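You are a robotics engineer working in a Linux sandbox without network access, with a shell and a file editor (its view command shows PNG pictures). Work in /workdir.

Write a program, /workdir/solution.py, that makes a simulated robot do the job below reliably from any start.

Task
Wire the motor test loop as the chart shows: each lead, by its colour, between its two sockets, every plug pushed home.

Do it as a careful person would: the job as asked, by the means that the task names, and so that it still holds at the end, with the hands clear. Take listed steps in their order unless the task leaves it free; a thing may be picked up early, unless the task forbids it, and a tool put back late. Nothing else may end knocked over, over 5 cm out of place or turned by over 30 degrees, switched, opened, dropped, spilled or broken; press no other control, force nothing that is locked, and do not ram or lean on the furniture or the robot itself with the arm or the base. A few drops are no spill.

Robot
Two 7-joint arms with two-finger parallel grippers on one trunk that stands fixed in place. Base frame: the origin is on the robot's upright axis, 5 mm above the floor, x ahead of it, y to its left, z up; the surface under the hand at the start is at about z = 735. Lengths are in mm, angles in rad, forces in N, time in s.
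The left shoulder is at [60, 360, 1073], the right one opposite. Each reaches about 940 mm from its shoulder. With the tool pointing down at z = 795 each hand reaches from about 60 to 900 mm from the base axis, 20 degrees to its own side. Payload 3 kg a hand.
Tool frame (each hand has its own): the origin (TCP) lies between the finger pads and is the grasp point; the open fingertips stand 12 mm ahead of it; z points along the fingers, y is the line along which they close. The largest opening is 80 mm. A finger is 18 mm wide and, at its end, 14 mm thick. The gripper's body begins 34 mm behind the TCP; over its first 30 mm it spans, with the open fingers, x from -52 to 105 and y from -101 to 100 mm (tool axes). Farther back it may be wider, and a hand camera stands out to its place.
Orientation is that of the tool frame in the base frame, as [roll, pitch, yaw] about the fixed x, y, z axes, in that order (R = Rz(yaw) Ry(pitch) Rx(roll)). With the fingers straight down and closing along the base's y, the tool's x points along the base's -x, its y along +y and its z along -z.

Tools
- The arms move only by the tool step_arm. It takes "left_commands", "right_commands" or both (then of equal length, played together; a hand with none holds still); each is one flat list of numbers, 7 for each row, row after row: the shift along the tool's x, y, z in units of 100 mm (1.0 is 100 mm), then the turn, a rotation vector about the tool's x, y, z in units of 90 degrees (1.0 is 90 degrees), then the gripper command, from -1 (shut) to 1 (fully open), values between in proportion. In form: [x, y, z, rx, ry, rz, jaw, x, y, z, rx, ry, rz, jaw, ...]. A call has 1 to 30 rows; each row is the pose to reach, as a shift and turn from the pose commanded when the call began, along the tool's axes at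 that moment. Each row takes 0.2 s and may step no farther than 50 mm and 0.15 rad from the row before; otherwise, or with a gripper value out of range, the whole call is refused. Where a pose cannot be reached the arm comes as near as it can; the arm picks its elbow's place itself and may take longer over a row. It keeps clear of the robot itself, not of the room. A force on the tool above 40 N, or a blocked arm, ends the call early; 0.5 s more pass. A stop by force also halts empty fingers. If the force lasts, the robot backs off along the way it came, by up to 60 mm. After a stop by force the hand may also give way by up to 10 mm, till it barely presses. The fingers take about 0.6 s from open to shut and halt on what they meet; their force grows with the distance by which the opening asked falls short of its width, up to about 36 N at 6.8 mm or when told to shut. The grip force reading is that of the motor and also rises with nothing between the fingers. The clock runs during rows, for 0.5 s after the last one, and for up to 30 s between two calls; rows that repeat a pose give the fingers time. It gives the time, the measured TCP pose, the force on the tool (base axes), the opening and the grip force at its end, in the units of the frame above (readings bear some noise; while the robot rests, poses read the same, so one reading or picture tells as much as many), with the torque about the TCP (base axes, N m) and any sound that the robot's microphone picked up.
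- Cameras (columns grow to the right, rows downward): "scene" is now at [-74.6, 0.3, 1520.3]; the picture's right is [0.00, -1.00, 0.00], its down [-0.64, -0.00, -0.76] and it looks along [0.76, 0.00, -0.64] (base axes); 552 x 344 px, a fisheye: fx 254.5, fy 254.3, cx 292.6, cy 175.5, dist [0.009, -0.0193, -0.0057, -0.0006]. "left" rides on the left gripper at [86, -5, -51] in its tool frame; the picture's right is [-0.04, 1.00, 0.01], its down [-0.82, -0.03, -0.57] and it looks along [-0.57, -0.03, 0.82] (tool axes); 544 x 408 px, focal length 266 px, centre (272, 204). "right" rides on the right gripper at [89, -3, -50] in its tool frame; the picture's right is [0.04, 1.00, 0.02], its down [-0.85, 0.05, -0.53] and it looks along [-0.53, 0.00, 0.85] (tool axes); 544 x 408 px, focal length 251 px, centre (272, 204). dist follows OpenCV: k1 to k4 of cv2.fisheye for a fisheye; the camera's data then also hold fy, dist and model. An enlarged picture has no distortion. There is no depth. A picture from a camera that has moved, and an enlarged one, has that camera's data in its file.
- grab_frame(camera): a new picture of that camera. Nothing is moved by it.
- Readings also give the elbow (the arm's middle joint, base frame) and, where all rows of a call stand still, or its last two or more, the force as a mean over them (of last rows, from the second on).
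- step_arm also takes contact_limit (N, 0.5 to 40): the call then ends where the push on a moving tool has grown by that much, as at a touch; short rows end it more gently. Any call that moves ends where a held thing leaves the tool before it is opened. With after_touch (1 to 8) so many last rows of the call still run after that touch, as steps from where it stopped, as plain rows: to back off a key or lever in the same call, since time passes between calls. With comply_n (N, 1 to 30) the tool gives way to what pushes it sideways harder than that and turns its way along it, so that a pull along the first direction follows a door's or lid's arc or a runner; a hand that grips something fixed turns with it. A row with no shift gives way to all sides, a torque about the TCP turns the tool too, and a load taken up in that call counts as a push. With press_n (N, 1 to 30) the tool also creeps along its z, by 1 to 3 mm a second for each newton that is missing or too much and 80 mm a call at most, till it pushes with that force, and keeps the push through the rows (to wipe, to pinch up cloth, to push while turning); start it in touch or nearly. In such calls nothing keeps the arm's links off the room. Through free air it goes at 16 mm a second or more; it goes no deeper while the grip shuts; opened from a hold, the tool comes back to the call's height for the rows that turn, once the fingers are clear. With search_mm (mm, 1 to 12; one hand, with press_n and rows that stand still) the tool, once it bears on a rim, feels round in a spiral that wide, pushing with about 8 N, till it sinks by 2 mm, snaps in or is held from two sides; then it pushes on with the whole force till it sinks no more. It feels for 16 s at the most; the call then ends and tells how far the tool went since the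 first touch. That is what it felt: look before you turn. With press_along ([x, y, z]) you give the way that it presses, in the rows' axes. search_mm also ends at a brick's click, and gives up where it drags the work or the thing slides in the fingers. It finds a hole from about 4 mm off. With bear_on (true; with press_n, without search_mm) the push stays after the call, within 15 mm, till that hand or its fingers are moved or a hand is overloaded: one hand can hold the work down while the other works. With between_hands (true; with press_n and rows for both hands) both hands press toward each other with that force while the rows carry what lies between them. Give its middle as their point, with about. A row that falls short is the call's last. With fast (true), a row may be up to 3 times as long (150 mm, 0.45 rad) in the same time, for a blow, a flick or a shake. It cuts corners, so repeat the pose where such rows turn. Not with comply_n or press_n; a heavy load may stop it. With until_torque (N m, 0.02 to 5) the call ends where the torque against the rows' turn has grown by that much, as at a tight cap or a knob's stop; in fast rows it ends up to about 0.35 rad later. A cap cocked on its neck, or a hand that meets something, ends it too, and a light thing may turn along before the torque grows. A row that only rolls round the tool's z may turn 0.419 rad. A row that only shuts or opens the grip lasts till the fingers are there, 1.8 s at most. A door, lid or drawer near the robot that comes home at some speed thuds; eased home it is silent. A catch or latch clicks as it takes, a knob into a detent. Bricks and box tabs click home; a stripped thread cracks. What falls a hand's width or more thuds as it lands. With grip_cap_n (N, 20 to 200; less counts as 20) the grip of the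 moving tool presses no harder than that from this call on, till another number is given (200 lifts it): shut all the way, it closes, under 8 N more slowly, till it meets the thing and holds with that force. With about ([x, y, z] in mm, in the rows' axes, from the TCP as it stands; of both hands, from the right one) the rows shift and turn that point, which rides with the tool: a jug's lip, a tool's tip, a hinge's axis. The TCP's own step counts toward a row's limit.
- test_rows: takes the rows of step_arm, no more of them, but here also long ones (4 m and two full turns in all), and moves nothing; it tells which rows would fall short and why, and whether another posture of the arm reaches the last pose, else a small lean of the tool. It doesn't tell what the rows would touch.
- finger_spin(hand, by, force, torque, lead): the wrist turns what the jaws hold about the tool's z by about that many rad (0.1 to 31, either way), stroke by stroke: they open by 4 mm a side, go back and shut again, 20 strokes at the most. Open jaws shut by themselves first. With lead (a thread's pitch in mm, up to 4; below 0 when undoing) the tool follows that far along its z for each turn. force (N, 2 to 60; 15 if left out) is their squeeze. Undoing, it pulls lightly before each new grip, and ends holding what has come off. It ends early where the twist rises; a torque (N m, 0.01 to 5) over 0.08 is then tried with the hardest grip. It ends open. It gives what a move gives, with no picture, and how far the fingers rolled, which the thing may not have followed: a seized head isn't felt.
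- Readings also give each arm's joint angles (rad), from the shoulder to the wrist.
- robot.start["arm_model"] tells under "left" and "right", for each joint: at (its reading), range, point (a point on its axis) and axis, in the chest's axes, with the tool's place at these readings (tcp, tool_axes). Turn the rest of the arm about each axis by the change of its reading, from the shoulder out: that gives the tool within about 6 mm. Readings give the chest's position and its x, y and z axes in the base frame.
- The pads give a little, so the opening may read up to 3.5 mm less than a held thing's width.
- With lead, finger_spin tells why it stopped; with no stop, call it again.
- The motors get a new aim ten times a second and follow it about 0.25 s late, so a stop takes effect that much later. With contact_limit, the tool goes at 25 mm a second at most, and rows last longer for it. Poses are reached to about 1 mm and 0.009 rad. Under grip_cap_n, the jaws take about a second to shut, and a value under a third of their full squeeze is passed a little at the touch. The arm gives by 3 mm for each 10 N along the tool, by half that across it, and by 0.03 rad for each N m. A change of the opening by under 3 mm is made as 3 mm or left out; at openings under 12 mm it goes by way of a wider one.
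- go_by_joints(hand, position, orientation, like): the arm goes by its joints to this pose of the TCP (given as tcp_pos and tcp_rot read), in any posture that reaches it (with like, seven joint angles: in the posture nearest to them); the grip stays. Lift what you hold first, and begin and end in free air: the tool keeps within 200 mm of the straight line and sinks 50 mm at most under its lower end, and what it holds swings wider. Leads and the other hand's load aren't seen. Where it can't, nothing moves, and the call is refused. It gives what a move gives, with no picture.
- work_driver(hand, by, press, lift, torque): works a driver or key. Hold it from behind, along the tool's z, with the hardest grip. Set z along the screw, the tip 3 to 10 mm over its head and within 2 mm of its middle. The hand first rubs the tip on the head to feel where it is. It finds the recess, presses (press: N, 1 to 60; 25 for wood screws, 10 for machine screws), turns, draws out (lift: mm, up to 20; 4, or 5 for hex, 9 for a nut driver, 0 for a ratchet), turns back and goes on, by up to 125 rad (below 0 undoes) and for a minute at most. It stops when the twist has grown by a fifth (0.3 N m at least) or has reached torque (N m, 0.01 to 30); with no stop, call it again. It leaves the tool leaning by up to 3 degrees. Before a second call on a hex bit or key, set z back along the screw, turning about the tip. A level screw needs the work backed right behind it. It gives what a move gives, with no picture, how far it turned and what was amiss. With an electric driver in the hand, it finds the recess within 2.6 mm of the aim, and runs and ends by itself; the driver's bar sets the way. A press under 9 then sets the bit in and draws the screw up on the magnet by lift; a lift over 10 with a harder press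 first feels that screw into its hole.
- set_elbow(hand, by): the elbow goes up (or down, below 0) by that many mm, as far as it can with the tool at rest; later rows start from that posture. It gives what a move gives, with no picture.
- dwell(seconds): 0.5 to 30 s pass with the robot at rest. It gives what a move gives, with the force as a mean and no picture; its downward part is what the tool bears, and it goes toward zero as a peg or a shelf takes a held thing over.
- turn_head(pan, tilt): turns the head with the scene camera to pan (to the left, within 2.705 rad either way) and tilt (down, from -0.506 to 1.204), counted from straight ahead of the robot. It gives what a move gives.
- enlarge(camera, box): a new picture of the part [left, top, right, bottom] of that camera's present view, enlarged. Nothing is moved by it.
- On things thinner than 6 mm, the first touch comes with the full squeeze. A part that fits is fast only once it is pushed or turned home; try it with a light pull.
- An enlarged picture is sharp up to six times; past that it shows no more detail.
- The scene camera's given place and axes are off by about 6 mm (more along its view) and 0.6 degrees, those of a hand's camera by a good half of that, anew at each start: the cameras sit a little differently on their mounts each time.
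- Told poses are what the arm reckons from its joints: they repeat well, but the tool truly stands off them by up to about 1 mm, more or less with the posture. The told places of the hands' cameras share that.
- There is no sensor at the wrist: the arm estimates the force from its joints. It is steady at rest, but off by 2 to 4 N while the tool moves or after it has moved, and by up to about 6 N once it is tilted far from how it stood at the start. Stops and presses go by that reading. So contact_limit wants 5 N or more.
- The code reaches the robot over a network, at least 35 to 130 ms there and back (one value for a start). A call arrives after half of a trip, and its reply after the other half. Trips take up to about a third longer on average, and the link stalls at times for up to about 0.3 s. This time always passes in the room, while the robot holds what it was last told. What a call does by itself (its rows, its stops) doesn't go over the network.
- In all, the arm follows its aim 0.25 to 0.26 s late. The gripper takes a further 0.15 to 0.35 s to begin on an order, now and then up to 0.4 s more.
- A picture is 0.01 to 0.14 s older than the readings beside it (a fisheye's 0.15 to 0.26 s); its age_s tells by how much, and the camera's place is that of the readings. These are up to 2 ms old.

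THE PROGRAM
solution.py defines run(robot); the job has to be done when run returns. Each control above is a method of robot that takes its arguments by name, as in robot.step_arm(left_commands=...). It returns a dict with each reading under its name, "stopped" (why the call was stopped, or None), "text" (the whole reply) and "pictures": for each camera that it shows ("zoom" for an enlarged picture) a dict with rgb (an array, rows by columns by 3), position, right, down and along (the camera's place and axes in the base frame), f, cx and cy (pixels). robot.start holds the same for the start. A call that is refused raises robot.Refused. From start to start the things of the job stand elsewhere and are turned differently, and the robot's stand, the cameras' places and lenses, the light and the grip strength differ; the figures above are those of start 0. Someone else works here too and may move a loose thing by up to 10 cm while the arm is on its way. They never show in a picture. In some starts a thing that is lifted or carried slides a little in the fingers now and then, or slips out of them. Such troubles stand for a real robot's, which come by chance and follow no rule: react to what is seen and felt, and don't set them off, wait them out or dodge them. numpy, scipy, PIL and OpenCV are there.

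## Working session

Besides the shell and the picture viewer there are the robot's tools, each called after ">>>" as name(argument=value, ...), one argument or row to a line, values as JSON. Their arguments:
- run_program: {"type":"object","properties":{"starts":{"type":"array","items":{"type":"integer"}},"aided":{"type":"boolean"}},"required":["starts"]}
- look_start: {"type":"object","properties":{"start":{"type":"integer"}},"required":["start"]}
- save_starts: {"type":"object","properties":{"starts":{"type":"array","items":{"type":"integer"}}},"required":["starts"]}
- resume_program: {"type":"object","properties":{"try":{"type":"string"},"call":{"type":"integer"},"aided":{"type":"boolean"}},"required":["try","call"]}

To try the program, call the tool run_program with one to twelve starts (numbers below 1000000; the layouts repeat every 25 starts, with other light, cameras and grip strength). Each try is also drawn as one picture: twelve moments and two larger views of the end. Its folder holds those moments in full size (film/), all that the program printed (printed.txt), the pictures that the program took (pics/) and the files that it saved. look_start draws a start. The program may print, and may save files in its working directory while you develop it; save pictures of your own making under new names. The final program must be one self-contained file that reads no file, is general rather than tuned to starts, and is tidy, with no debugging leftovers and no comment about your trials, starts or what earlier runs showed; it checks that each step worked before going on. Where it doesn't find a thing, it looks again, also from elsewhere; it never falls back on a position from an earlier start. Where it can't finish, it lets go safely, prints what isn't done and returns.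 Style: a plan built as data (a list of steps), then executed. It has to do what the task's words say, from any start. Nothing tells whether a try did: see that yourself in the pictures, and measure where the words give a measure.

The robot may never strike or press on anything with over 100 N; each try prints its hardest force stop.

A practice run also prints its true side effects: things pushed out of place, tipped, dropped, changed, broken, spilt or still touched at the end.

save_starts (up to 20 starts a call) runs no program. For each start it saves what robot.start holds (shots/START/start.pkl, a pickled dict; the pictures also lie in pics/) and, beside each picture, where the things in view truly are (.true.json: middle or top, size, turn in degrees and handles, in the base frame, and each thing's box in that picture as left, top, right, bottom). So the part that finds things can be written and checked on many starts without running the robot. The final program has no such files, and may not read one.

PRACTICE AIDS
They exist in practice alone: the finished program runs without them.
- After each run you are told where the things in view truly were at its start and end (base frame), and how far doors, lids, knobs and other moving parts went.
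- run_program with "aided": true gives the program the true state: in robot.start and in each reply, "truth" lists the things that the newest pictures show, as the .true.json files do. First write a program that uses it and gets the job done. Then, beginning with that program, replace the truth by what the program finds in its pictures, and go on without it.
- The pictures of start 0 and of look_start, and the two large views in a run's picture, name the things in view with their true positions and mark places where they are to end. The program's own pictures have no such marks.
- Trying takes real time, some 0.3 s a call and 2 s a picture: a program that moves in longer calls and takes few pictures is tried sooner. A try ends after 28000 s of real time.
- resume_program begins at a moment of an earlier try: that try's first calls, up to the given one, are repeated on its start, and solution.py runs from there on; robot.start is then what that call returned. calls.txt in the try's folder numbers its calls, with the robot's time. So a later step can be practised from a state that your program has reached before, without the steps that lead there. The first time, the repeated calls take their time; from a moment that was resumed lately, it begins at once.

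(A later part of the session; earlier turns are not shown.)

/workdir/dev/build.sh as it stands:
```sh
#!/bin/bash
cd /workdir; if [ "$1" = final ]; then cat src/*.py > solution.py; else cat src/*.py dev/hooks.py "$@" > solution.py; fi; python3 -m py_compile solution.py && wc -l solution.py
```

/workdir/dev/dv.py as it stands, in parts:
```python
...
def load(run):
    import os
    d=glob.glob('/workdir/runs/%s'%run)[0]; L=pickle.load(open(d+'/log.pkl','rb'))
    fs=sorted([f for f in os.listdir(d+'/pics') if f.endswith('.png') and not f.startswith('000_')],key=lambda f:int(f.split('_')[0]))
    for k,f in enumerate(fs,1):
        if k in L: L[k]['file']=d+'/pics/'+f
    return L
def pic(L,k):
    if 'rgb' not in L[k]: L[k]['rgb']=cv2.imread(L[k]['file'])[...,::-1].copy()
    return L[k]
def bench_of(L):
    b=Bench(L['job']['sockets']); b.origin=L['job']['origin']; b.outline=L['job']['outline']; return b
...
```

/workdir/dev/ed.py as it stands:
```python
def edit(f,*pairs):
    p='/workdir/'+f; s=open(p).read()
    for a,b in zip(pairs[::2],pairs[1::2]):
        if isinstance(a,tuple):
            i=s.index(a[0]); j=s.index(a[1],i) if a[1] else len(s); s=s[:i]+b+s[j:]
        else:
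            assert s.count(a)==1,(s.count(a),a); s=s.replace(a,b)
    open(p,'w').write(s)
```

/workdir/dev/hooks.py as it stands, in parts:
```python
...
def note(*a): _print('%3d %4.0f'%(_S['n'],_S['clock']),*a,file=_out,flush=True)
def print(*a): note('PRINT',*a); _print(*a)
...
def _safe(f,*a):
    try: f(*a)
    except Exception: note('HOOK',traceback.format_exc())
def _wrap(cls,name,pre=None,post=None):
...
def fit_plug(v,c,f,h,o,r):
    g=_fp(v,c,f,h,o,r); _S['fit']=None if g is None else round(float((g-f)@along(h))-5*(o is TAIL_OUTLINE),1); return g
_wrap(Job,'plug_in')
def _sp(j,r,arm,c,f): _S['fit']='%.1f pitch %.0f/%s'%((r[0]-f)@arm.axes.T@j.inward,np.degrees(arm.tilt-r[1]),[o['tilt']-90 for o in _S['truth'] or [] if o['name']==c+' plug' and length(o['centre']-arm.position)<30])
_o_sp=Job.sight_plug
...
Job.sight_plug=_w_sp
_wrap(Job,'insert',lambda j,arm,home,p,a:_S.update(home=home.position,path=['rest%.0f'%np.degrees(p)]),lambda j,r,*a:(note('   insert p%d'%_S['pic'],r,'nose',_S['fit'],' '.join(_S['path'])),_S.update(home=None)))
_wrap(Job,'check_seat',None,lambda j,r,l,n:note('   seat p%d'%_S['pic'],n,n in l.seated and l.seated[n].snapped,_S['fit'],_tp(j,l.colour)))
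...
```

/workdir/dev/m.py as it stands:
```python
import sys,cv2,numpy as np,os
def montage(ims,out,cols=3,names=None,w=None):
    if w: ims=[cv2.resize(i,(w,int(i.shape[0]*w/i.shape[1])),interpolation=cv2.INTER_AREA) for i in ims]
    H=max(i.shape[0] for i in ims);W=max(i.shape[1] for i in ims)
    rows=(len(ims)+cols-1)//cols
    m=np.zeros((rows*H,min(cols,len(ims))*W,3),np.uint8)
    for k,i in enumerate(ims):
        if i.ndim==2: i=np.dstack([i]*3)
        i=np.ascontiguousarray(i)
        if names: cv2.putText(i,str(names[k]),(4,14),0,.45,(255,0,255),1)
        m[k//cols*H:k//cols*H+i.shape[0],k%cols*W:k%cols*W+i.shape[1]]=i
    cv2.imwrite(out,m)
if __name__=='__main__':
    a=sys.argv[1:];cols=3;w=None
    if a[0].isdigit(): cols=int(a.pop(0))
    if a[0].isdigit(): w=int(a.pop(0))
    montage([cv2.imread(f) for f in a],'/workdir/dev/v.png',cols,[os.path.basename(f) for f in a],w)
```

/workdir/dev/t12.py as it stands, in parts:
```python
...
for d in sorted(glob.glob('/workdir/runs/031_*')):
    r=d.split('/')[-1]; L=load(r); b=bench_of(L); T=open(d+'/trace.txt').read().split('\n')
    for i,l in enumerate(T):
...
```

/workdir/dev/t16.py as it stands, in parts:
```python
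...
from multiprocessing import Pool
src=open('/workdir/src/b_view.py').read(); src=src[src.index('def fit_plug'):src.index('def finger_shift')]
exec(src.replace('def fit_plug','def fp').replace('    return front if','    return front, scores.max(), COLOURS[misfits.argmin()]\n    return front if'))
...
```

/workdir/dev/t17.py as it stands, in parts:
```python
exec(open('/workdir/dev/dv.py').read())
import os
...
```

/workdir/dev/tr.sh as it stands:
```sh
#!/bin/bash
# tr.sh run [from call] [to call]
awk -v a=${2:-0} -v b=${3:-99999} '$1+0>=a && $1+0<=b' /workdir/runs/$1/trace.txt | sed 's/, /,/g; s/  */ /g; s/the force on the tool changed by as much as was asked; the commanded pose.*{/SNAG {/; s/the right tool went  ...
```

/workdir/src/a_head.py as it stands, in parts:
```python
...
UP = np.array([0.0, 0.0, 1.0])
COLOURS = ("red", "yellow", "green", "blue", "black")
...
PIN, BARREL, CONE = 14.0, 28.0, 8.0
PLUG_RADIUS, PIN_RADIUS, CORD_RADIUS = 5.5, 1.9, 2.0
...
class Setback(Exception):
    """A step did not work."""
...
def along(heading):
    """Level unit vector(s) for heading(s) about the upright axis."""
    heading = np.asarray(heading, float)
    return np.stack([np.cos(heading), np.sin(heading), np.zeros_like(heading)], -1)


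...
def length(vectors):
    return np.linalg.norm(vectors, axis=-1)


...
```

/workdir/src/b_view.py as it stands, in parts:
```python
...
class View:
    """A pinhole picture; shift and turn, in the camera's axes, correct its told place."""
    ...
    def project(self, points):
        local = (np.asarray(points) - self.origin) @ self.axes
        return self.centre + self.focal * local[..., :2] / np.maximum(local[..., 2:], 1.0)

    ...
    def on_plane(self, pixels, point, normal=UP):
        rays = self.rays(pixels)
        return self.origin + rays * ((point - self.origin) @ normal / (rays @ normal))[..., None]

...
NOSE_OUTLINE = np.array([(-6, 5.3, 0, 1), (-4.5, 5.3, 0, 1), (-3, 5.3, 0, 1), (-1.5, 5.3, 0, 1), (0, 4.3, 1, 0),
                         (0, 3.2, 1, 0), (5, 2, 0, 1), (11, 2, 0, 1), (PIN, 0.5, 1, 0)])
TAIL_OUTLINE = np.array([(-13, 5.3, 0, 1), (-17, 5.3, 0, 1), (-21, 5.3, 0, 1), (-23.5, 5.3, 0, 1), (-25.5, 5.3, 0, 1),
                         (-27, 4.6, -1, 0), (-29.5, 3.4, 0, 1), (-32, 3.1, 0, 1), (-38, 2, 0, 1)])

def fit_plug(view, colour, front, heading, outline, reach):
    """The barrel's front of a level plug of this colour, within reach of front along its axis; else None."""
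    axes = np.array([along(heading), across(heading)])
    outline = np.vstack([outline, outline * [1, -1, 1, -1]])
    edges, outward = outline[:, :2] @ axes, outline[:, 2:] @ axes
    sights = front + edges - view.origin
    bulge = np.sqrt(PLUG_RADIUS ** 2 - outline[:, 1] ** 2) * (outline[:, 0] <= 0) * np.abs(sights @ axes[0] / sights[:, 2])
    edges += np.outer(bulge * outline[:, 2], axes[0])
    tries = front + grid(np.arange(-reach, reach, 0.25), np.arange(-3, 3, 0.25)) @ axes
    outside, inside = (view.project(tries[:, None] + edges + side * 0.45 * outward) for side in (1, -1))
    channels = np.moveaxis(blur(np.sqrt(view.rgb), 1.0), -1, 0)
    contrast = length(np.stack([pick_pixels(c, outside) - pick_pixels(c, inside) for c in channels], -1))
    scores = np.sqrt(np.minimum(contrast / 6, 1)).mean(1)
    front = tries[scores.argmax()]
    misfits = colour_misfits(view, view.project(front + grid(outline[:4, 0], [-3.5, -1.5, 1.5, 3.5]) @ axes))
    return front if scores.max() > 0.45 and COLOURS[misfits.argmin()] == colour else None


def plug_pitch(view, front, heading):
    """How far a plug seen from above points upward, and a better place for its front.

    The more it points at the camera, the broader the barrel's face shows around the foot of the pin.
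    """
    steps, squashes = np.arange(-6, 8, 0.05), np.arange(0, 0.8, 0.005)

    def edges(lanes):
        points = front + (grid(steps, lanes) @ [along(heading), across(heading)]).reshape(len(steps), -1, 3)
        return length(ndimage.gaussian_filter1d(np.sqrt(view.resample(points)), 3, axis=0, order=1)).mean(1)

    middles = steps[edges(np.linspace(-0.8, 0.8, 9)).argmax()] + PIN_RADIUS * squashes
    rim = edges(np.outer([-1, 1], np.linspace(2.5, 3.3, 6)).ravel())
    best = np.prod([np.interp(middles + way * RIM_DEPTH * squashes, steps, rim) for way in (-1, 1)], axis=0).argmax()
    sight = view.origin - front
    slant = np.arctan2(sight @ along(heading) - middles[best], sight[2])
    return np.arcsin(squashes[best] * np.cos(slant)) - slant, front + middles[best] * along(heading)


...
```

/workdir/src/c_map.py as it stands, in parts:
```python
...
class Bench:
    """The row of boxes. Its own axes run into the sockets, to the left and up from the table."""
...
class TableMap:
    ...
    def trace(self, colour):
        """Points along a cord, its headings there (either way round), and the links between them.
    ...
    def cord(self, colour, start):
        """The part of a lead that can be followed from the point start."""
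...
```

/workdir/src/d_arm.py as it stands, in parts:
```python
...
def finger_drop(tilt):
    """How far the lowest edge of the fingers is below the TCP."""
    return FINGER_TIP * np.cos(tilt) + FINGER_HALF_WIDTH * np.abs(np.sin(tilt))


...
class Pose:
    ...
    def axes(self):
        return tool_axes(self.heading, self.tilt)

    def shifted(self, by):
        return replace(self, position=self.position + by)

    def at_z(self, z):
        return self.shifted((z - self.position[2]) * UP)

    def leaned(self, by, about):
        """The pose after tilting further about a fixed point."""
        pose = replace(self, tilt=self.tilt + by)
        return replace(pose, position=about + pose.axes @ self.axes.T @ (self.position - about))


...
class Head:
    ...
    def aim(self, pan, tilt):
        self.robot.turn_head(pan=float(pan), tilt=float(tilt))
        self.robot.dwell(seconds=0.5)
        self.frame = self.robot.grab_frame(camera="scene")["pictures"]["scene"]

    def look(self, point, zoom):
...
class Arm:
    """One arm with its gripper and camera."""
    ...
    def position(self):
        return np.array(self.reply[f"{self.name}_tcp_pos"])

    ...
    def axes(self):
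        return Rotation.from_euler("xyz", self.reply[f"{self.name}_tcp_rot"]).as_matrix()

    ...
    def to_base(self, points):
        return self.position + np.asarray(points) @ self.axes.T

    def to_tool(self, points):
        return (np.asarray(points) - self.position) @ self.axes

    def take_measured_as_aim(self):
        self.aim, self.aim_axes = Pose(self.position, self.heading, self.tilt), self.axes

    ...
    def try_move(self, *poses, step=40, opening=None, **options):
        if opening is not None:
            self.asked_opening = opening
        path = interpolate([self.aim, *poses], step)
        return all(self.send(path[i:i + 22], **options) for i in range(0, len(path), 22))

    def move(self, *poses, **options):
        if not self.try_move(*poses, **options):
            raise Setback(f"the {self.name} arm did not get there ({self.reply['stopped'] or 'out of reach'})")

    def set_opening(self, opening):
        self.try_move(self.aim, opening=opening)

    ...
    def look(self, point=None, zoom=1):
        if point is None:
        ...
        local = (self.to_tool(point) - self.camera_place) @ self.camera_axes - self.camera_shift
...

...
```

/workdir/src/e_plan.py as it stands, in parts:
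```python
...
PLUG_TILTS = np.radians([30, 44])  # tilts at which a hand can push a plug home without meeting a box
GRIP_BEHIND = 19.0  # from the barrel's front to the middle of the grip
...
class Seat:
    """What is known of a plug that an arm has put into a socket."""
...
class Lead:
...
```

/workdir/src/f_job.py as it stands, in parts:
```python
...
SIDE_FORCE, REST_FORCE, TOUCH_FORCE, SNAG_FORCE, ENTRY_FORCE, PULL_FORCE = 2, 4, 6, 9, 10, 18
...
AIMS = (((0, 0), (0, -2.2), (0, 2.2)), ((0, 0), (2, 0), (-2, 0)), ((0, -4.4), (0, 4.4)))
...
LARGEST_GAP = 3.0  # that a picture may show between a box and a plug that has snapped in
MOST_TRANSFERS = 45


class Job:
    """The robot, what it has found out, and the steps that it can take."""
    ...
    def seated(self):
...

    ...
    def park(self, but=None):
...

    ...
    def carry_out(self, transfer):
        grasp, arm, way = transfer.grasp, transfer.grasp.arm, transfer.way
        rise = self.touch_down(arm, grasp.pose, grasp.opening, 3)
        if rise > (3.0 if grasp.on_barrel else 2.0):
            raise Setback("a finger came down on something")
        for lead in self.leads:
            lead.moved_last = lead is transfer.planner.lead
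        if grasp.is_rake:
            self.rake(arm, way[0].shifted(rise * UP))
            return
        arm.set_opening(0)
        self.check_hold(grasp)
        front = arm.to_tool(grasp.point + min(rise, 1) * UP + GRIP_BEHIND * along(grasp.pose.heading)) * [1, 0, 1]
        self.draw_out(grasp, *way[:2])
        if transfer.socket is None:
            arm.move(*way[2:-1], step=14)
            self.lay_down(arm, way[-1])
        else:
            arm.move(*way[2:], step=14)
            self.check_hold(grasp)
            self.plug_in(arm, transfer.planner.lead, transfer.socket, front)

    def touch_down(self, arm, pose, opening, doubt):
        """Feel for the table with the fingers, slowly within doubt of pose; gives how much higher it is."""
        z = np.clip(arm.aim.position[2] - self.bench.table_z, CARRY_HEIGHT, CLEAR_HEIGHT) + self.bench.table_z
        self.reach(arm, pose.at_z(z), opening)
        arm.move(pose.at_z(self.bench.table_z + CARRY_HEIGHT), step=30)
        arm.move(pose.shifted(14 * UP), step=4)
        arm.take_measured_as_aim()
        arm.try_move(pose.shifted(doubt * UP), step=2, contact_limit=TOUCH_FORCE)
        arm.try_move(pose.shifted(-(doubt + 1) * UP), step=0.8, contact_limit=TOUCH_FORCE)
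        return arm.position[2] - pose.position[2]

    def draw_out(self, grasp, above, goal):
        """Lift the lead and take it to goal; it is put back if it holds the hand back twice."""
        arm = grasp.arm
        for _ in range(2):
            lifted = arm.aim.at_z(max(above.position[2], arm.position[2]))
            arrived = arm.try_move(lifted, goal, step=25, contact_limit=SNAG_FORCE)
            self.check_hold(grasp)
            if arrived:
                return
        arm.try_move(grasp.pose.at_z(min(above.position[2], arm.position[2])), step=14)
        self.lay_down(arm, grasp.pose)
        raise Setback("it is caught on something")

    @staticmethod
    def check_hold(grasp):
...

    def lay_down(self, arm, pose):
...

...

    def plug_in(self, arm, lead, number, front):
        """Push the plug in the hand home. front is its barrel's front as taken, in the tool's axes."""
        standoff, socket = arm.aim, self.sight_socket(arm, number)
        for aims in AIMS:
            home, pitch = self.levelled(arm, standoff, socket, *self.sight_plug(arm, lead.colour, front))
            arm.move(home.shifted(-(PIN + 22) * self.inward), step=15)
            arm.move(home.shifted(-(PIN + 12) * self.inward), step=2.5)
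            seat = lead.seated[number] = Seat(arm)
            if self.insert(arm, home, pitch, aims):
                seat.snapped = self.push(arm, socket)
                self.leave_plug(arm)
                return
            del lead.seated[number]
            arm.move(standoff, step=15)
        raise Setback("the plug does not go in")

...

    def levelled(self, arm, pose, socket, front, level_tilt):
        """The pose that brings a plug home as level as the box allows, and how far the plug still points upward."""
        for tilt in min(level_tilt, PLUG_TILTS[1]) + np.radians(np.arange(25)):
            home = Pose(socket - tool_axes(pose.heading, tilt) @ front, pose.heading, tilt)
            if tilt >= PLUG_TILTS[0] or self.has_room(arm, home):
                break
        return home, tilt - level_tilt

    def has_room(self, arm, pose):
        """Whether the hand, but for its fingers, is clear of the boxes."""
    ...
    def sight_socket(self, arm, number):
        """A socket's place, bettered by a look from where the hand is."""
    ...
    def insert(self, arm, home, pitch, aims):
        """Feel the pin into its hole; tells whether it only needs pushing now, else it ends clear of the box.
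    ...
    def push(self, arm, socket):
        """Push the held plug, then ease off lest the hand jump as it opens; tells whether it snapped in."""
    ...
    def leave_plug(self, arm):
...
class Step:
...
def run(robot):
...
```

```bash
cd /workdir && grep -l "pickle.load" dev/e*.py; head -30 dev/e21.py; cat src/c_map.py
```

```text
def _run(robot):
    job=Job(robot)
    for s in PREPARATION: execute(job,s)
    b=job.bench
    def tr(tag,arm,c):
        robot.grab_frame(camera='scene'); note(tag,b.local(arm.position).round(),arm.force,_tp(job,c))
    for colour,side,T,th,sock in (('blue',1,(-240,-290),-90,5),('red',0,(-100,236),0,3),('yellow',1,(-250,-250),-120,2)):
      try:
        arm=job.arms[side]
        sv=job.survey(); pl=Planner(b,sv,job.skyline,Lead(colour,[4 if side else 5],None,[]),0)
        plugs=sv.plugs(colour)[:2]
        note('len',[sv.cord(colour,p.front)[2].max() for p in plugs])
        p=sorted(plugs,key=lambda p:-arm.side*p.front[1])[0]
        g=[g for g in pl.barrel_grasps(sv,[arm],p) if g.can_plug]
        if not g: note('no grasp',colour); continue
        t=job.look_closely(g[0]); p=sorted(t.plugs(colour),key=lambda q:length(q.front-p.front))[0]
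        g=[g for g in pl.barrel_grasps(t,[arm],p) if g.can_plug][0]
        held=job.take(g)
        u=np.clip(b.local(g.point)[1],-280,280); tilt=g.pose.tilt
        P=lambda x,y,z: Pose(b.world([x,y,z]),b.heading,tilt)
        path=interpolate([arm.aim,g.pose.shifted(50*UP),P(-90,u,480)],70,9)
        for q in path:
            ok=arm.try_move(q,step=20,contact_limit=9); tr('lift %s'%ok,arm,colour)
        hang=b.world([-160,u,250]); job.head.look(hang,2.0)
        robot.dwell(seconds=1); tr('dwell',arm,colour)
        arm.move(P(T[0]+70,T[1],480),step=12); tr('over',arm,colour); robot.dwell(seconds=.6); tr('over',arm,colour)
        G=b.local(b.sockets[sock])[:2]+[-110,0]; A=np.array([T[0]+70,T[1]]); d=-along(np.radians(th))[:2]
        lam=min(np.arange(40,400,5),key=lambda l:abs(l+length(A+l*d-G)-380)); K=A+lam*d
        note('lam',lam,K,G)
        arm.move(P(*A,450),step=10)
# ---------------------------------------------------------------- the table and what lies on it

class Bench:
    """The row of boxes. Its own axes run into the sockets, to the left and up from the table."""

    def __init__(self, sockets):
        self.sockets = np.array(sockets)
        self.heading = heading_of(self.sockets[:2].mean(0) - self.sockets[-2:].mean(0)) - np.pi / 2
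        self.axes = np.array([along(self.heading), across(self.heading), UP])
        self.origin = self.sockets.mean(0) - SOCKET_HEIGHT * UP
        self.half_length = length(self.sockets[0] - self.sockets[-1]) / 2
        self.outline = None  # corners of the table top, once it has been seen

    @property
    def table_z(self):
        return self.origin[2]

    def local(self, points):
        return (np.asarray(points) - self.origin) @ self.axes.T

    def world(self, points):
        return self.origin + np.asarray(points, float) @ self.axes

    def at_height(self, points, height):
        return np.asarray(points) * [1, 1, 0] + (self.table_z + height) * UP

    def blocks(self):
        """Low and high corners, in the bench's axes, of the boxes and the fittings on them."""
        blocks = []
        for foot in self.local(self.sockets.reshape(BOXES, 2, 3).mean(1)) * [1, 1, 0]:
            blocks.append((foot + [0, -BOX_WIDTH / 2, 0], foot + [BOX_DEPTH, BOX_WIDTH / 2, BOX_HEIGHT]))
            blocks.append((foot + [10, -42, BOX_HEIGHT], foot + [BOX_DEPTH - 10, 42, BOX_FITTING_HEIGHT]))
        return blocks

    def hulls(self):
        return [self.world(grid(*zip(low, high))) for low, high in self.blocks()]


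@dataclass
class Cord:
    """Points on a lead, its headings there towards a chosen place, and how far along it that is."""
    points: np.ndarray
    headings: np.ndarray
    distances: np.ndarray

    def where(self, mask):
        return Cord(self.points[mask], self.headings[mask], self.distances[mask])


def label_pixels(rgb, usable, surely_table, cell):
    """Labels for a picture from above, and the mask of what looks like the bare table top."""
    smooth = blur(rgb, 0.7)
    logs = np.log(smooth + 12)
    table = np.median(logs[surely_table if surely_table.sum() * cell ** 2 > 3000 else usable], axis=0)
    tint = logs - logs[..., 1:2]
    off_tint = np.abs(tint - (table - table[1])).max(-1)
    off_light = np.abs(logs[..., 1] - table[1])
    plain = shrink(usable & (off_tint < 0.17) & (off_light < 0.6), 1.5)
    for _ in range(2):
        weight = blur(plain, 9 / cell)[..., None] + 0.01
        ground = (blur(logs * plain[..., None], 9 / cell) + 0.01 * table) / weight
        red, green, blue = np.moveaxis(logs - ground, -1, 0)
        plain &= np.abs(green) < 0.15
    warm, cool = tint[..., 0], tint[..., 2]
    light = (red + green) / 2
    glaring = (smooth[..., 0] > 225) & (light > 0.2) & (green - blue > -0.1)
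    greyish = np.abs(warm - cool) < 0.55 * (ground[..., 0] - ground[..., 2])
    tests = {
        "red": (warm > 0.6) & (red - green > 0.3),
        "green": (warm < -0.22) & (red - green < -0.3) & (cool < -0.15),
        "blue": (cool > 0.15) & (cool - warm > 0.3),
        "yellow": (((1.4 * light - blue > 0.3) & (green - blue > 0.08)) | glaring) & (red - green < 0.2),
    }
    apart = ~grow(np.any(list(tests.values()), axis=0), 2.5 / cell)
    dark = (light < -0.9) | ((light < -0.55) & (greyish | (red - blue < -0.15)))
    sheen = (greyish & grow(dark & apart, 3 / cell)) | shrink(grow(dark & apart, 2 / cell), 2 / cell)
    core = ((dark | sheen) & apart) | (light < -1.1)
    tests["black"] = core | (grow(core, 1.5 / cell) & (light < -0.4))
    odd = (np.abs(red - green) > 0.14) | (np.abs(blue - green) > 0.18) | (green > 0.3) | dark
    labels = np.select([~usable, *tests.values(), odd], [UNSEEN, *map(COLOURS.index, tests), OTHER], TABLE)
    return labels.astype(np.uint8), plain & (off_light < 0.33)


class TableMap:
    """What some views show on the table, as a grid of labels along the base's x and y."""

    def __init__(self, bench, views, corners, cell, height, hulls=()):
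        self.bench, self.cell, self.eye = bench, cell, views[0].origin
        self.low = bench.at_height(np.min(corners, axis=0), height)
        shape = tuple((np.ptp(corners, axis=0)[:2] / cell).astype(int) + 1)
        points = self.points(np.indices(shape).transpose(1, 2, 0))
        self.labels = np.full(shape, UNSEEN, np.uint8)
        self.bare = np.zeros(shape, bool)
        self.on_table = self.inside([bench.outline]) if bench.outline is not None else np.ones(shape, bool)
        shadows = [self.seen_at(hull) for hull in bench.hulls() + list(hulls) if hull[:, 2].min() < self.eye[2] - 20]
        free = self.on_table & ~grow(self.inside(shadows), 1.5 / cell)
        before = self.inside([bench.world(grid([-250, 0], [-300, 400], [0]))])
        for view in views:
            usable = free & view.shows(points)
            if usable.sum() * cell ** 2 < 1500:
                continue
            window = ndimage.find_objects(usable.astype(np.uint8))[0]
            labels, bare = label_pixels(view.resample(points[window]), usable[window], (usable & before)[window], cell)
            self.labels[window] = np.where(self.labels[window] == UNSEEN, labels, self.labels[window])
            self.bare[window] |= bare
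        self.drop_shadows(bench.local(points)[..., 0] < -8)
        self.bulky = self.find_bulky() & (np.abs(bench.local(points)[..., 1]) > bench.half_length)
        self.labels[self.bulky] = OTHER
        self.traces, self.distances = {}, {}

    def points(self, indices):
        indices = np.asarray(indices, float)
        return self.low + np.concatenate([indices * self.cell, np.zeros_like(indices[..., :1])], -1)

    def indices(self, points):
        return (np.asarray(points) - self.low)[..., :2] / self.cell

    def at(self, image, points):
        return pick_pixels(image, self.indices(points)[..., ::-1])

    def seen_at(self, points, z=None):
        """Where the sight lines through points meet the level z, by default that of the map."""
        drop = np.maximum(self.eye[2] - points[..., 2:], 15.0)
        return self.eye + (points - self.eye) * (self.eye[2] - (self.low[2] if z is None else z)) / drop

    def inside(self, hulls):
        mask = np.zeros(self.labels.shape, np.uint8)
        for hull in hulls:
            cv2.fillConvexPoly(mask, cv2.convexHull(np.round(self.indices(hull)[:, ::-1]).astype(np.int32)), 1)
        return mask > 0

    def table_outline(self):
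        top = grow(shrink(self.bare, 3 / self.cell), 10 / self.cell)
        parts, _ = ndimage.label(shrink(top, 9 / self.cell))
        cells = np.argwhere(parts == np.bincount(parts.ravel())[1:].argmax() + 1)
        return self.points(cv2.convexHull(cells.astype(np.int32))[:, 0])

    def drop_shadows(self, before_boxes):
        """Dark patches that lie wholly between the boxes or beside other leads are no part of the black lead."""
        black = self.labels == BLACK
        parts, count = ndimage.label(grow(black, 1.5))
        in_the_open = black & before_boxes & ~grow(self.labels < BLACK, 5 / self.cell)
        areas = np.bincount(parts[in_the_open], minlength=count + 1) * self.cell ** 2
        self.labels[black & (areas < 45)[parts]] = OTHER

    def find_bulky(self):
        """Things other than leads: patches that are too broad for a plug and have no cord."""
        cords = np.zeros(self.labels.shape, bool)
        for index in range(len(COLOURS)):
            mask = self.labels == index
            parts, count = ndimage.label(grow(mask, 1.5 / self.cell))
            spans = [max(s.stop - s.start for s in box) * self.cell for box in ndimage.find_objects(parts)]
            cords |= np.r_[False, np.greater(spans, 62)][parts]
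        things = (self.labels != TABLE) & (self.labels != UNSEEN) & ~grow(cords, 2 / self.cell)
        cores = shrink(grow(things, 3 / self.cell), 11.5 / self.cell)
        return grow(cores, 12 / self.cell) & ~cords

    def plugs(self, colour):
        """Loose plugs of a colour, the clearest first: broad stretches in which a cord ends."""
        own = self.labels == COLOURS.index(colour)
        unsure = (grow((self.labels < TABLE) & ~own, 1 / self.cell) | (self.labels == UNSEEN)) & ~own
        present = blur(own + 0.5 * unsure, 0.8 / self.cell)
        absent = 1 - blur(own, 0.8 / self.cell)
        seeds = np.argwhere(blur(own, 3 / self.cell) > 0.72)
        seeds = self.points(seeds[(seeds % max(1, round(2 / self.cell)) == 0).all(1)])
        poses = np.array([[x, y, h] for x, y, _ in seeds for h in np.arange(32) * np.pi / 16]).reshape(-1, 3)
        scores = self.plug_scores(poses, present, absent)
        found = []
        while len(poses) and scores.max() > 0.45 and len(found) < 8:
            pose = poses[scores.argmax()]
            keep = length(poses[:, :2] - pose[:2]) > 10
            poses, scores = poses[keep], scores[keep]
            for step in (1.0, 0.3):
                tries = pose + grid(*[np.arange(-3, 4) * step] * 3) * [1, 1, 0.05]
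                fits = self.plug_scores(tries, present, absent)
                pose = tries[fits >= fits.max() - 0.004].mean(0)
            middle = self.seen_at(np.r_[pose[:2], self.low[2]], self.bench.table_z + PLUG_RADIUS)
            found.append(Plug(colour, middle + BARREL / 2 * along(pose[2]), wrap(pose[2]), fits.max()))
        plugs = []
        for plug in sorted(found, key=lambda plug: -plug.score):
            taken = [other.behind(distance) for other in plugs for distance in (14, 28, 42)]
            if plug.score > 0.55 and all(length(plug.behind(BARREL / 2) - spot) > 9 for spot in taken):
                plugs.append(plug)
        return plugs

    def plug_scores(self, poses, present, absent):
        """How well plugs fit whose barrels have these middles and headings (x, y, heading)."""
        middles = np.column_stack([poses[:, :2], np.full(len(poses), self.low[2])])
        ahead, aside = along(poses[:, 2]), across(poses[:, 2])
        slant = (middles - self.eye) / (self.eye[2] - self.low[2])
        wide = PLUG_RADIUS * np.hypot(1, (slant * aside).sum(1))
        long = BARREL / 2 + 0.7 * PLUG_RADIUS * np.abs((slant * ahead).sum(1))

        def probe(image, spots):
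            """Spots are given in half lengths and half widths of the barrel as it is seen."""
            return self.at(image, middles[:, None] + (ahead * long[:, None])[:, None] * spots[:, :1]
                           + (aside * wide[:, None])[:, None] * spots[:, 1:])

        stations = np.linspace(-0.75, 0.75, 6)
        bends = np.linspace(-1.9, 1.9, 31)
        cord = np.column_stack([-1.57 - 0.93 * np.cos(bends), 2.3 * np.sin(bends)])
        parts = [
            probe(present, grid(stations, [-0.75, 0.75])).mean(1),
            probe(present, grid([0.9], [-0.5, 0, 0.5])).mean(1),
            probe(present, grid([-1.1, -1.3, -1.5], [0])).mean(1),
            (np.minimum(probe(present, cord) / 0.8, 1) * np.minimum(1.2 - 0.25 * np.abs(bends), 1)).max(1),
            probe(absent, grid(stations, [-1.3, 1.3])).mean(1),
            probe(absent, grid([1.12, 1.25], [-0.7, 0.7])).mean(1),
            probe(absent, grid([2.3], np.linspace(-1, 1, 7))).min(1) * 0.35 + 0.65,
        ]
        return np.prod(np.clip(parts, 0.02, 1), axis=0) ** 0.5

    def trace(self, colour):
        """Points along a cord, its headings there (either way round), and the links between them.

        Links also span the stretches on which the cord is hidden.
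        """
        if colour not in self.traces:
            own = self.labels == COLOURS.index(colour)
            ridge = blur(own, 1.5 / self.cell)
            crest = ridge > np.maximum(0.45, 0.93 * ndimage.maximum_filter(ridge, int(3 / self.cell) | 1))
            cells = np.argwhere(own & crest)
            cells = cells[np.argsort(-blur(own, 2.5 / self.cell)[tuple(cells.T)])]
            cells = cells[np.unique(cells // round(7 / self.cell), axis=0, return_index=True)[1]]
            dx, dy = np.gradient(ridge)
            twice = [blur(part, 3 / self.cell)[tuple(cells.T)] for part in (2 * dx * dy, dx * dx - dy * dy)]
            points = self.points(cells)
            gaps = length(points[:, None] - points)
            between = points[:, None] + (points - points[:, None]) * np.linspace(0.1, 0.9, 9)[:, None, None, None]
            covered = self.at(self.distances_to(self.labels != TABLE), between).max(0) < 2.5
            links = np.where(gaps < np.where(covered, 220, 22), gaps + 0.2 * np.maximum(gaps - 14, 0), 0)
            self.traces[colour] = points, np.arctan2(*twice) / 2 + np.pi / 2, sparse.csr_matrix(links)
        return self.traces[colour]

    def cord(self, colour, start):
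        """The part of a lead that can be followed from the point start."""
        points, headings, links = self.trace(colour)
        if not len(points):
            return Cord(points, headings, np.zeros(0))
        points = self.seen_at(points, self.bench.table_z + CORD_RADIUS)
        gaps = length((points - start)[:, :2])
        distances = csgraph.dijkstra(links, indices=gaps.argmin()) + gaps.min()
        points, headings, distances = (values[np.isfinite(distances)] for values in (points, headings, distances))
        steps, gains = points - points[:, None], distances - distances[:, None]
        near = (length(steps) < 22) & (np.abs(gains) < 30)
        away = (np.einsum("ijk,ik->ij", steps, along(headings)) * gains * near).sum(1) > 0
        return Cord(points, wrap(headings + np.pi * away), distances)

    def clearances(self, colour):
        """Two images: the distance to the lead of this colour, and to everything else."""
        if colour not in self.distances:
            own = self.labels == COLOURS.index(colour)
            odd = (self.labels == OTHER) | (self.labels == BLACK)
            odd = grow(shrink(odd & ~grow(own, 4 / self.cell), 1.1 / self.cell), 1.1 / self.cell)
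            foreign = (odd | ((self.labels < BLACK) & ~own)).astype(np.uint8)
            for other in set(COLOURS) - {colour}:
                points, _, links = self.trace(other)
                solid = ((links > 0).sum(1) - (links > 14).sum(1)).A1 > 0
                for ends in np.transpose(csgraph.minimum_spanning_tree(links[solid][:, solid]).nonzero()):
                    first, last = np.round(self.indices(points[solid][ends])[:, ::-1]).astype(int).tolist()
                    cv2.line(foreign, first, last, 1, round(3 / self.cell))
            foreign[self.labels == UNSEEN] = 0
            self.distances[colour] = self.distances_to(own), self.distances_to(foreign > 0)
        return self.distances[colour]

    def distances_to(self, mask):
        return np.minimum(cv2.distanceTransform((~mask).astype(np.uint8), cv2.DIST_L2, 5) * self.cell, 999)


class Skyline:
    """The heights above the table that a hand has to clear: boxes, seated plugs, other things."""

    CELL = 2.0
    LOW = np.array([-520.0, -700.0])
    SHAPE = (380, 750)

    def __init__(self, bench, survey, seated):
        self.bench = bench
        cells = self.LOW + np.indices(self.SHAPE).transpose(1, 2, 0) * self.CELL
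        floor = bench.world(np.dstack([cells, np.zeros(self.SHAPE)]))
        heights = 38.0 * (survey.at(survey.bulky.astype(np.float32), floor) > 0.5)
        plugs = [(foot + [-BARREL - CONE - 12, -7, 0], foot + [0, 7, PLUG_RADIUS])
                 for foot in bench.local(bench.sockets[list(seated)])]
        for low, high in bench.blocks() + plugs:
            under = ((cells >= low[:2]) & (cells <= high[:2])).all(-1)
            heights[under] = np.maximum(heights[under], high[2])
        self.heights = cv2.dilate(heights, disc(5 / self.CELL))

    def clears(self, points):
        """Whether all points, along the last axis but one, are above what stands there."""
        local = self.bench.local(points)
        cells = np.clip(np.round((local[..., :2] - self.LOW) / self.CELL), 0, np.subtract(self.SHAPE, 1)).astype(int)
        heights = self.heights[cells[..., 0], cells[..., 1]]
        return ((heights == 0) | (local[..., 2] > heights + 3)).all(-1)
```

```bash
cd /workdir && cp -r src dev/src_v3 && python3 - <<'E'
exec(open('dev/ed.py').read())
edit('src/f_job.py',
'''MOST_TRANSFERS = 45

''','''FACE_HIDDEN_TILT = np.radians(47.5)  # a held plug that is level only beyond this tilt hides its face from the camera
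MOST_TRANSFERS = 45


@dataclass(frozen=True)
class Hold:
    """A plug as it was taken from the table."""
    arm: Arm
    colour: str
    front: np.ndarray  # of the barrel, in the tool's axes
    tilt: float  # of the hand


def sits_within(tilt, level_tilt, down, up):
    """Whether a plug that is level at level_tilt points down and up by less than so many degrees at tilt."""
    return -down < np.degrees(tilt - level_tilt) < up and level_tilt < FACE_HIDDEN_TILT

''',
('        front = arm.to_tool(grasp.point + min(rise, 1)','    def touch_down'),
'''        if transfer.socket is None:
            self.draw_out(grasp, *way[:2])
            arm.move(*way[2:-1], step=14)
            self.lay_down(arm, way[-1])
        else:
            hold = self.suit_grip(grasp, transfer.planner.lead.colour, min(rise, 1))
            self.draw_out(grasp, *way[:2])
            arm.move(*way[2:], step=14)
            self.check_hold(grasp)
            self.plug_in(hold, transfer.planner.lead, transfer.socket)

    def suit_grip(self, grasp, colour, rise):
        """Take a plug anew, at a tilt that suits it, as long as it is seen to lie propped up by a cord."""
        arm = grasp.arm
        front = grasp.point + rise * UP + GRIP_BEHIND * along(grasp.pose.heading)
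        for tries_left in (3, 2, 1, 0):
            hold = Hold(arm, colour, arm.to_tool(front) * [1, 0, 1], arm.tilt)
            sighting = tries_left and self.sight_plug(hold)
            if not sighting or sits_within(grasp.pose.tilt, sighting[1], 11, 9):
                break
            tilt = np.clip(arm.tilt + PLUG_TILTS.mean() - sighting[1], 0, PLUG_TILTS[1])
            pose = arm.aim.leaned(tilt - arm.aim.tilt, grasp.point)
            pose = pose.at_z(arm.aim.position[2] + finger_drop(tilt) - finger_drop(arm.aim.tilt))
            if abs(tilt - arm.tilt) < 0.05 or not self.has_room(arm, pose):
                break
            arm.set_opening(16)
            arm.try_move(pose, contact_limit=SNAG_FORCE)
            arm.set_opening(0)
            self.check_hold(grasp)
        return hold

''',
('    def plug_in(','    def levelled'),
'''    def plug_in(self, hold, lead, number):
        """Push the plug in the hand home."""
        arm = hold.arm
        standoff, socket = arm.aim, self.sight_socket(arm, number)
        for aims in AIMS:
            sighting = self.sight_plug(hold)
            if not sighting or not sits_within(arm.tilt, sighting[1], 14, 19):
                raise Setback("the plug does not sit well in the fingers")
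            home, pitch = self.levelled(arm, standoff, socket, *sighting)
            arm.move(home.shifted(-(PIN + 22) * self.inward), step=15)
            arm.move(home.shifted(-(PIN + 12) * self.inward), step=2.5)
            if self.insert(arm, home, pitch, aims):
                seat = lead.seated[number] = Seat(arm)
                seat.snapped = self.push(arm, socket)
                self.leave_plug(arm)
                return
            arm.move(standoff, step=15)
        raise Setback("the plug does not go in")

    @staticmethod
    def sight_plug(hold):
        """Where the held plug's front is, in the tool's axes, and the hand's tilt at which it is level; else None."""
        arm = hold.arm
        taken, ahead = arm.to_base(hold.front), along(arm.heading)
        view = arm.look(taken - 10 * ahead, 2.5)
        seen = fit_plug(view, hold.colour, taken + 2 * ahead, arm.heading, NOSE_OUTLINE, 7.5)
        if seen is None:
            return None
        pitch, seen = plug_pitch(view, seen, arm.heading)

        # The sight line is followed to the height that the front had as the plug lay on the table.
        turned, shift = arm.tilt - hold.tilt, (seen - taken) @ ahead
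        slope = np.sin(pitch - turned)
        rise = max(GRIP_BEHIND * slope, -0.7, PIN_RADIUS - PLUG_RADIUS - (PIN - 1) * slope)
        rise += shift * np.tan(turned) - 0.2 * (shift + 1)
        return arm.to_tool(view.on_plane(view.project(seen), seen + rise * UP)), arm.tilt - pitch

''')
E
cat > dev/e42.py <<'E'
# resume an earlier run: state from its log
def _resume(run,pic):
    global PREPARATION
    L=pickle.load(open('/workdir/runs/%s/log.pkl'%run,'rb')); st=pickle.load(open('/workdir/shots/%s/start.pkl'%run.split('start')[1],'rb'))
    _ai=Arm.__init__
    def ai(a,robot,name):
        now=robot.start; robot.start=st; _ai(a,robot,name); robot.start=now
        a.reply=robot.dwell(seconds=0.5); a.asked_opening=a.opening; a.take_measured_as_aim()
        a.camera_shift=[p['shift'] for k,p in L.items() if isinstance(k,int) and p['cam']==name and 'shift' in p][-1]
    Arm.__init__=ai
    def prep(j):
        j.park(); j.head.aim(0.04,0.68); j.head.shift,j.head.turn=L['job']['head']
        b=j.bench=Bench(L['job']['sockets']); b.origin=L['job']['origin']; b.outline=L['job']['outline']
        j.sockets_for={a:b.sockets for a in j.arms}
        j.leads=[Lead(c,s,{n:Seat(j.arms[n>4],True) for n in d},moved_last=m) for c,s,d,m in L['leads',pic]]
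    PREPARATION=[Step('resume',prep)]
E
echo "_resume('033_start6',109)" > dev/e43.py; ls shots/6; dev/build.sh dev/e42.py dev/e43.py; sed -n 484,493p runs/033_start6/calls.txt; sed -n 540,549p runs/033_start6/calls.txt
```

```text
pics
start.pkl
1932 solution.py
484 868.4 s step_arm
485 868.6 s enlarge
486 869.6 s step_arm
487 873.0 s step_arm
488 873.9 s go_by_joints
489 874.0 s enlarge
490 874.1 s enlarge
491 874.3 s enlarge
492 874.9 s test_rows
493 878.9 s step_arm
540 970.0 s step_arm
541 971.7 s step_arm
542 973.0 s step_arm
543 975.8 s step_arm
544 976.7 s go_by_joints
545 976.8 s enlarge
546 977.0 s enlarge
547 977.1 s enlarge
548 977.8 s test_rows
549 981.9 s step_arm
```

>>> resume_program(
  try="033_start6",
  call=544,
  aided=true,
)

```text
start 6: the program ran to its end; ended at 1043 s after 48 calls; force stops 0; side effects: tl yellow lead a is still touched; picture: runs/034_start6/film.png
truly, at the start (base frame, mm): red test lead middle [679.0, 44.0, 745.0]; red plug middle [654.0, 281.0, 748.0], turned 1.0 degrees; red plug middle [640.0, -183.0, 748.0], turned 147.0 degrees; yellow test lead middle [558.0, 55.0, 746.0]; yellow plug middle [616.0, 267.0, 749.0], turned -122.0 degrees; yellow plug middle [518.0, -178.0, 748.0], turned 7.0 degrees; green test lead middle [750.0, 101.0, 746.0]; green plug middle [729.0, 325.0, 748.0], turned -29.0 degrees; green plug middle [704.0, -125.0, 748.0], turned 160.0 degrees; blue test lead middle [602.0, -23.0, 745.0]; blue plug middle [579.0, 209.0, 748.0], turned -138.0 degrees; blue plug middle [604.0, -260.0, 748.0], turned 16.0 degrees; black test lead middle [730.0, -1.0, 745.0]; black plug middle [679.0, 233.0, 748.0], turned 168.0 degrees; black plug middle [749.0, -238.0, 748.0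], turned 1.0 degrees; orange fuse link middle [675.0, 496.0, 755.0], turned -54.0 degrees
truly, at the end (base frame, mm): red test lead middle [725.0, 179.0, 758.0]; red plug middle [778.0, 132.0, 774.0], turned 90.0 degrees; yellow test lead middle [613.0, -104.0, 752.0]; yellow plug middle [666.0, -7.0, 748.0], turned 148.0 degrees; yellow plug middle [776.0, -128.0, 774.0], turned 90.0 degrees; green test lead middle [658.0, -168.0, 758.0]; green plug middle [777.0, -83.0, 774.0], turned -91.0 degrees; green plug middle [775.0, -258.0, 774.0], turned -88.0 degrees; blue test lead middle [582.0, -22.0, 745.0]; blue plug middle [576.0, 220.0, 748.0], turned -1.0 degrees; blue plug middle [614.0, -261.0, 748.0], turned -168.0 degrees; black test lead middle [666.0, 180.0, 755.0]; black plug middle [778.0, 47.0, 774.0], turned 89.0 degrees; black plug middle [779.0, 307.0, 774.0], turned 90.0 degrees; wiring chart middle [991.0, 137.0, 875.0], turned -91.0 degrees; brown spares box lid flap middle [685.0, -564.0, 744.0], turned to 0.0 degrees (shut 90.0, open 0.0)
truly, parts that move: brown spares box lid flap turns from 90 (shut) to 0 (open) degrees: 0 at the start, 0 to 0 on the way, 0 at the end
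CRASH TypeError('Job.sight_plug() takes 1 positional argument but 2 were given')
```

```bash
cd /workdir && python3 - <<'E'
exec(open('dev/ed.py').read())
edit('dev/hooks.py',('def _sp(j,r,arm,c,f)',"_wrap(Job,'insert'"),
'''def _sp(r,h):
    arm=h.arm; tr=[o for o in _S['truth'] or [] if o['name']==h.colour+' plug' and length(o['centre']-arm.position)<30]
    _S['fit']='%s pitch %s/%s'%('None' if r is None else '%.1f'%((r[0]-h.front)@arm.axes.T@along(arm.heading)),r and round(np.degrees(arm.tilt-r[1])),[o['tilt']-90 for o in tr])
    if _S['ctx']=='suit_grip' and (r is None or abs(arm.tilt-r[1])>0.06 or (tr and abs(tr[0]['tilt']-90)>3)) or _S['ctx']=='plug_in' and (r is None or abs(arm.tilt-r[1])>0.2): note('   sight p%d tilt %.0f'%(_S['pic'],np.degrees(arm.tilt)),_S['fit'])
_o_sp=Job.sight_plug
def _w_sp(h):
    r=_o_sp(h); _safe(_sp,r,h); return r
Job.sight_plug=staticmethod(_w_sp)
_wrap(Job,'suit_grip')
''')
E
dev/build.sh dev/e42.py dev/e43.py
```

```text
1936 solution.py
```

>>> resume_program(
  try="033_start6",
  call=544,
  aided=true,
)

```text
start 6: the program ran to its end; ended at 1247 s after 161 calls; force stops 0; side effects: none; picture: runs/035_start6/film.png
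truly, at the start (base frame, mm): red test lead middle [679.0, 44.0, 745.0]; red plug middle [654.0, 281.0, 748.0], turned 1.0 degrees; red plug middle [640.0, -183.0, 748.0], turned 147.0 degrees; yellow test lead middle [558.0, 55.0, 746.0]; yellow plug middle [616.0, 267.0, 749.0], turned -122.0 degrees; yellow plug middle [518.0, -178.0, 748.0], turned 7.0 degrees; green test lead middle [750.0, 101.0, 746.0]; green plug middle [729.0, 325.0, 748.0], turned -29.0 degrees; green plug middle [704.0, -125.0, 748.0], turned 160.0 degrees; blue test lead middle [602.0, -23.0, 745.0]; blue plug middle [579.0, 209.0, 748.0], turned -138.0 degrees; blue plug middle [604.0, -260.0, 748.0], turned 16.0 degrees; black test lead middle [730.0, -1.0, 745.0]; black plug middle [679.0, 233.0, 748.0], turned 168.0 degrees; black plug middle [749.0, -238.0, 748.0], turned 1.0 degrees; orange fuse link middle [675.0, 496.0, 755.0], turned -54.0 degrees
truly, at the end (base frame, mm): red test lead middle [725.0, 179.0, 758.0]; red plug middle [778.0, 132.0, 774.0], turned 90.0 degrees; red plug middle [680.0, 314.0, 748.0], turned -23.0 degrees; yellow test lead middle [694.0, 43.0, 755.0]; yellow plug middle [776.0, -128.0, 774.0], turned 89.0 degrees; green test lead middle [662.0, -173.0, 760.0]; green plug middle [777.0, -83.0, 774.0], turned -90.0 degrees; green plug middle [775.0, -258.0, 774.0], turned -88.0 degrees; blue test lead middle [658.0, -105.0, 759.0]; blue plug middle [777.0, 2.0, 774.0], turned -87.0 degrees; blue plug middle [776.0, -213.0, 774.0], turned -92.0 degrees; black test lead middle [666.0, 180.0, 755.0]; black plug middle [778.0, 47.0, 774.0], turned 89.0 degrees; black plug middle [779.0, 307.0, 774.0], turned 90.0 degrees; orange fuse link middle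 [675.0, 496.0, 755.0], turned -54.0 degrees; black dimmer knob middle [661.0, 543.0, 750.0], turned -131.0 degrees
truly, parts that move: brown spares box lid flap turns from 90 (shut) to 0 (open) degrees: 0 at the start, 0 to 0 on the way, 0 at the end
All leads are connected.
```

```bash
cd /workdir && dev/tr.sh 035_start6 | grep -v " saw " | head -50
```

```text
 15 989 == p4 yellow L at [-261,-74] lead 9 hand 9 tilt 0 op 15 front 67 cost 0.1/3.7 -> lay [-136,-19] 40
 18 994 do p5 yellow L at [-266,-74] lead 15 hand 15 tilt 0 op 15 front 72 cost 0.2/3.8 -> lay [-110,-33] 20
 24 1005 took rise 0.2 op 2.3 grip 24
 39 1028 == p8 yellow L at [-125,-39] lead 54 hand 54 tilt 30 op 22 front 19 cost 0.0/0.0 -> socket 2
 42 1034 do p9 yellow L at [-126,-39] lead 58 hand 58 tilt 30 op 22 front 19 cost 0.0/0.0 -> socket 2
 48 1045 took rise -0.1 op 9.0 grip 24
 57 1064 insert p12 True nose -0.0 pitch -1/[0] rest0 |-6.0,0.8,-0.2
 59 1070 push True c6.5,0.3,0.2 c6.4,0.4,0.1
 63 1074 seat p13 2 True 0.7 [[-10,153,31,91],[-10,-152,31,90]]
 70 1080 == p16 blue L at [-214,185] lead 83 hand 83 tilt 30 op 16 front 19 cost 2.8/3.6 -> socket 5 top [-103,180] land [-215,-110] -27
 73 1084 do p17 blue L at [-215,185] lead 87 hand 87 tilt 30 op 16 front 19 cost 1.9/2.7 -> socket 5 top [-103,190] land [-215,-110] -27
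 79 1095 took rise -0.1 op 9.0 grip 24
 92 1143 insert p20 True nose 0.2 pitch -2/[0] rest0 |-9.1,-0.1,0.1 c-6.4,-0.1,0.2
 94 1149 push True c7.1,-0.0,0.0 c6.9,0.4,0.1
 98 1154 seat p21 5 True 1.0 [[-10,-22,31,91],[-235,-109,5,90]]
105 1160 == p24 blue R at [-243,-105] lead -25 hand -25 tilt 30 op 22 front 19 cost 0.0/0.0 -> socket 8
108 1165 do p25 blue R at [-243,-106] lead -24 hand -24 tilt 30 op 22 front 19 cost 0.0/0.0 -> socket 8
114 1176 took rise -0.2 op 9.0 grip 24
124 1196 insert p28 True nose 0.3 pitch -2/[0] rest0 |-11.8,0.1,-0.8 c-5.1,0.3,-0.5
126 1202 push True c6.9,-0.0,-0.1 c6.9,-0.2,-0.1
130 1207 seat p29 8 True 1.5 [[-10,-22,31,90],[-10,-237,31,90]]
130 1207 INSPECT
135 1216 seat p30 0 True 1.2 [[-10,23,31,90],[-11,283,31,90]]
139 1218 seat p32 1 True None [[-10,108,31,90],[-110,289,5,90]]
141 1221 seat p33 2 True 0.7 [[-10,153,31,90],[-10,-152,31,90]]
143 1222 seat p34 3 True 1.0 [[-10,108,31,90],[-110,289,5,90]]
145 1224 seat p35 4 True 1.0 [[-10,23,31,90],[-11,283,31,90]]
147 1226 seat p36 5 True 0.7 [[-10,-22,31,90],[-10,-237,31,90]]
152 1236 seat p37 6 True 1.8 [[-10,-107,31,90],[-10,-282,31,90]]
154 1238 seat p38 7 True 1.5 [[-10,153,31,90],[-10,-152,31,90]]
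156 1239 seat p39 8 True 2.0 [[-10,-22,31,90],[-10,-237,31,90]]
158 1240 seat p40 9 True 2.0 [[-10,-107,31,90],[-10,-282,31,90]]
161 1247 PRINT All leads are connected.
161 1247 real time 359
```

```bash
cd /workdir && grep -c " seat p" runs/03[1-3]*/trace.txt | awk -F: '{s+=$2} END {print s}'; grep " seat p.*None" runs/02[5-9]*/trace.txt runs/03[0-3]*/trace.txt | sed 's/  */ /g' | cut -c1-150; cat > dev/t20.py <<'E'
exec(open('/workdir/dev/dv.py').read())
import os,re
src=open('/workdir/src/b_view.py').read(); s=src[src.index('def fit_plug'):src.index('def plug_pitch')].replace('return front if scores.max() > 0.45 and COLOURS[misfits.argmin()] == colour else None','return scores.max(),misfits').replace('def fit_plug','def fp2'); exec(s)
out=[]
for d in sorted(glob.glob('/workdir/runs/'+sys.argv[1])):
    r=os.path.basename(d); L=load(r); b=bench_of(L)
    col={n:c for c,ns in dict(red=[1,3],yellow=[2,7],green=[6,9],blue=[5,8],black=[0,4]).items() for n in ns}
    for line in open(d+'/trace.txt'):
        m=re.search(r'seat p(\d+) (\d)',line)
        if m:
            k,n=int(m[1]),int(m[2]); v=View(pic(L,k),L[k]['shift']); sc,mf=fp2(v,col[n],b.sockets[n]-5*b.axes[0],b.heading,TAIL_OUTLINE,9); del L[k]['rgb']
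            i=COLOURS.index(col[n]); out.append((round(float(sc),2),round(float(np.delete(mf,i).min()-mf[i]),2),r,k,n,col[n]))
print(len(out)); print(sorted(out)[:8]); print(sorted(out,key=lambda o:o[1])[:8])
E
python3 dev/t20.py '03[1-5]*'
```

```text
338
runs/031_start16/trace.txt:313 598 seat p76 1 False None [[-60, 241, 6, 84], [-11, 107, 33, 90]]
runs/032_start18/trace.txt:234 418 seat p48 4 False None [[-10, 27, 29, 161], [-113, 125, 5, 88]]
runs/032_start18/trace.txt:505 922 seat p90 3 False None [[-11, 110, 28, 159], [-215, 285, 6, 83]]
runs/032_start21/trace.txt:527 977 seat p94 7 False None [[-199, 25, 5, 90], [-11, -150, 28, 158]]
runs/032_start22/trace.txt:301 561 seat p61 0 False None [[-11, 24, 34, 90], [-5, 285, 38, 175]]
runs/032_start22/trace.txt:559 1034 seat p102 2 False None [[-7, 126, 24, 135]]
runs/033_start12/trace.txt:402 761 seat p95 2 False None [[-31, 166, 5, 90], [-10, -154, 32, 90]]
runs/033_start6/trace.txt:958 1657 seat p194 2 False None [[-29, 163, 10, 68], [-10, -152, 31, 90]]
351
[(0.12, -0.6, '035_start6', 32, 1, 'red'), (0.33, 0.54, '032_start22', 61, 0, 'black'), (0.35, -0.66, '031_start16', 76, 1, 'red'), (0.38, -0.22, '033_start12', 95, 2, 'yellow'), (0.39, -0.29, '032_start22', 102, 2, 'yellow'), (0.41, 1.03, '032_start18', 90, 3, 'red'), (0.42, 0.38, '032_start18', 48, 4, 'black'), (0.49, 0.93, '032_start21', 94, 7, 'yellow')]
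[(0.35, -0.66, '031_start16', 76, 1, 'red'), (0.12, -0.6, '035_start6', 32, 1, 'red'), (0.55, -0.52, '033_start6', 194, 2, 'yellow'), (0.39, -0.29, '032_start22', 102, 2, 'yellow'), (0.38, -0.22, '033_start12', 95, 2, 'yellow'), (0.42, 0.38, '032_start18', 48, 4, 'black'), (0.33, 0.54, '032_start22', 61, 0, 'black'), (0.75, 0.55, '031_start18', 150, 8, 'blue')]grep: runs/02[5-9]*/trace.txt: No such file or directory
```

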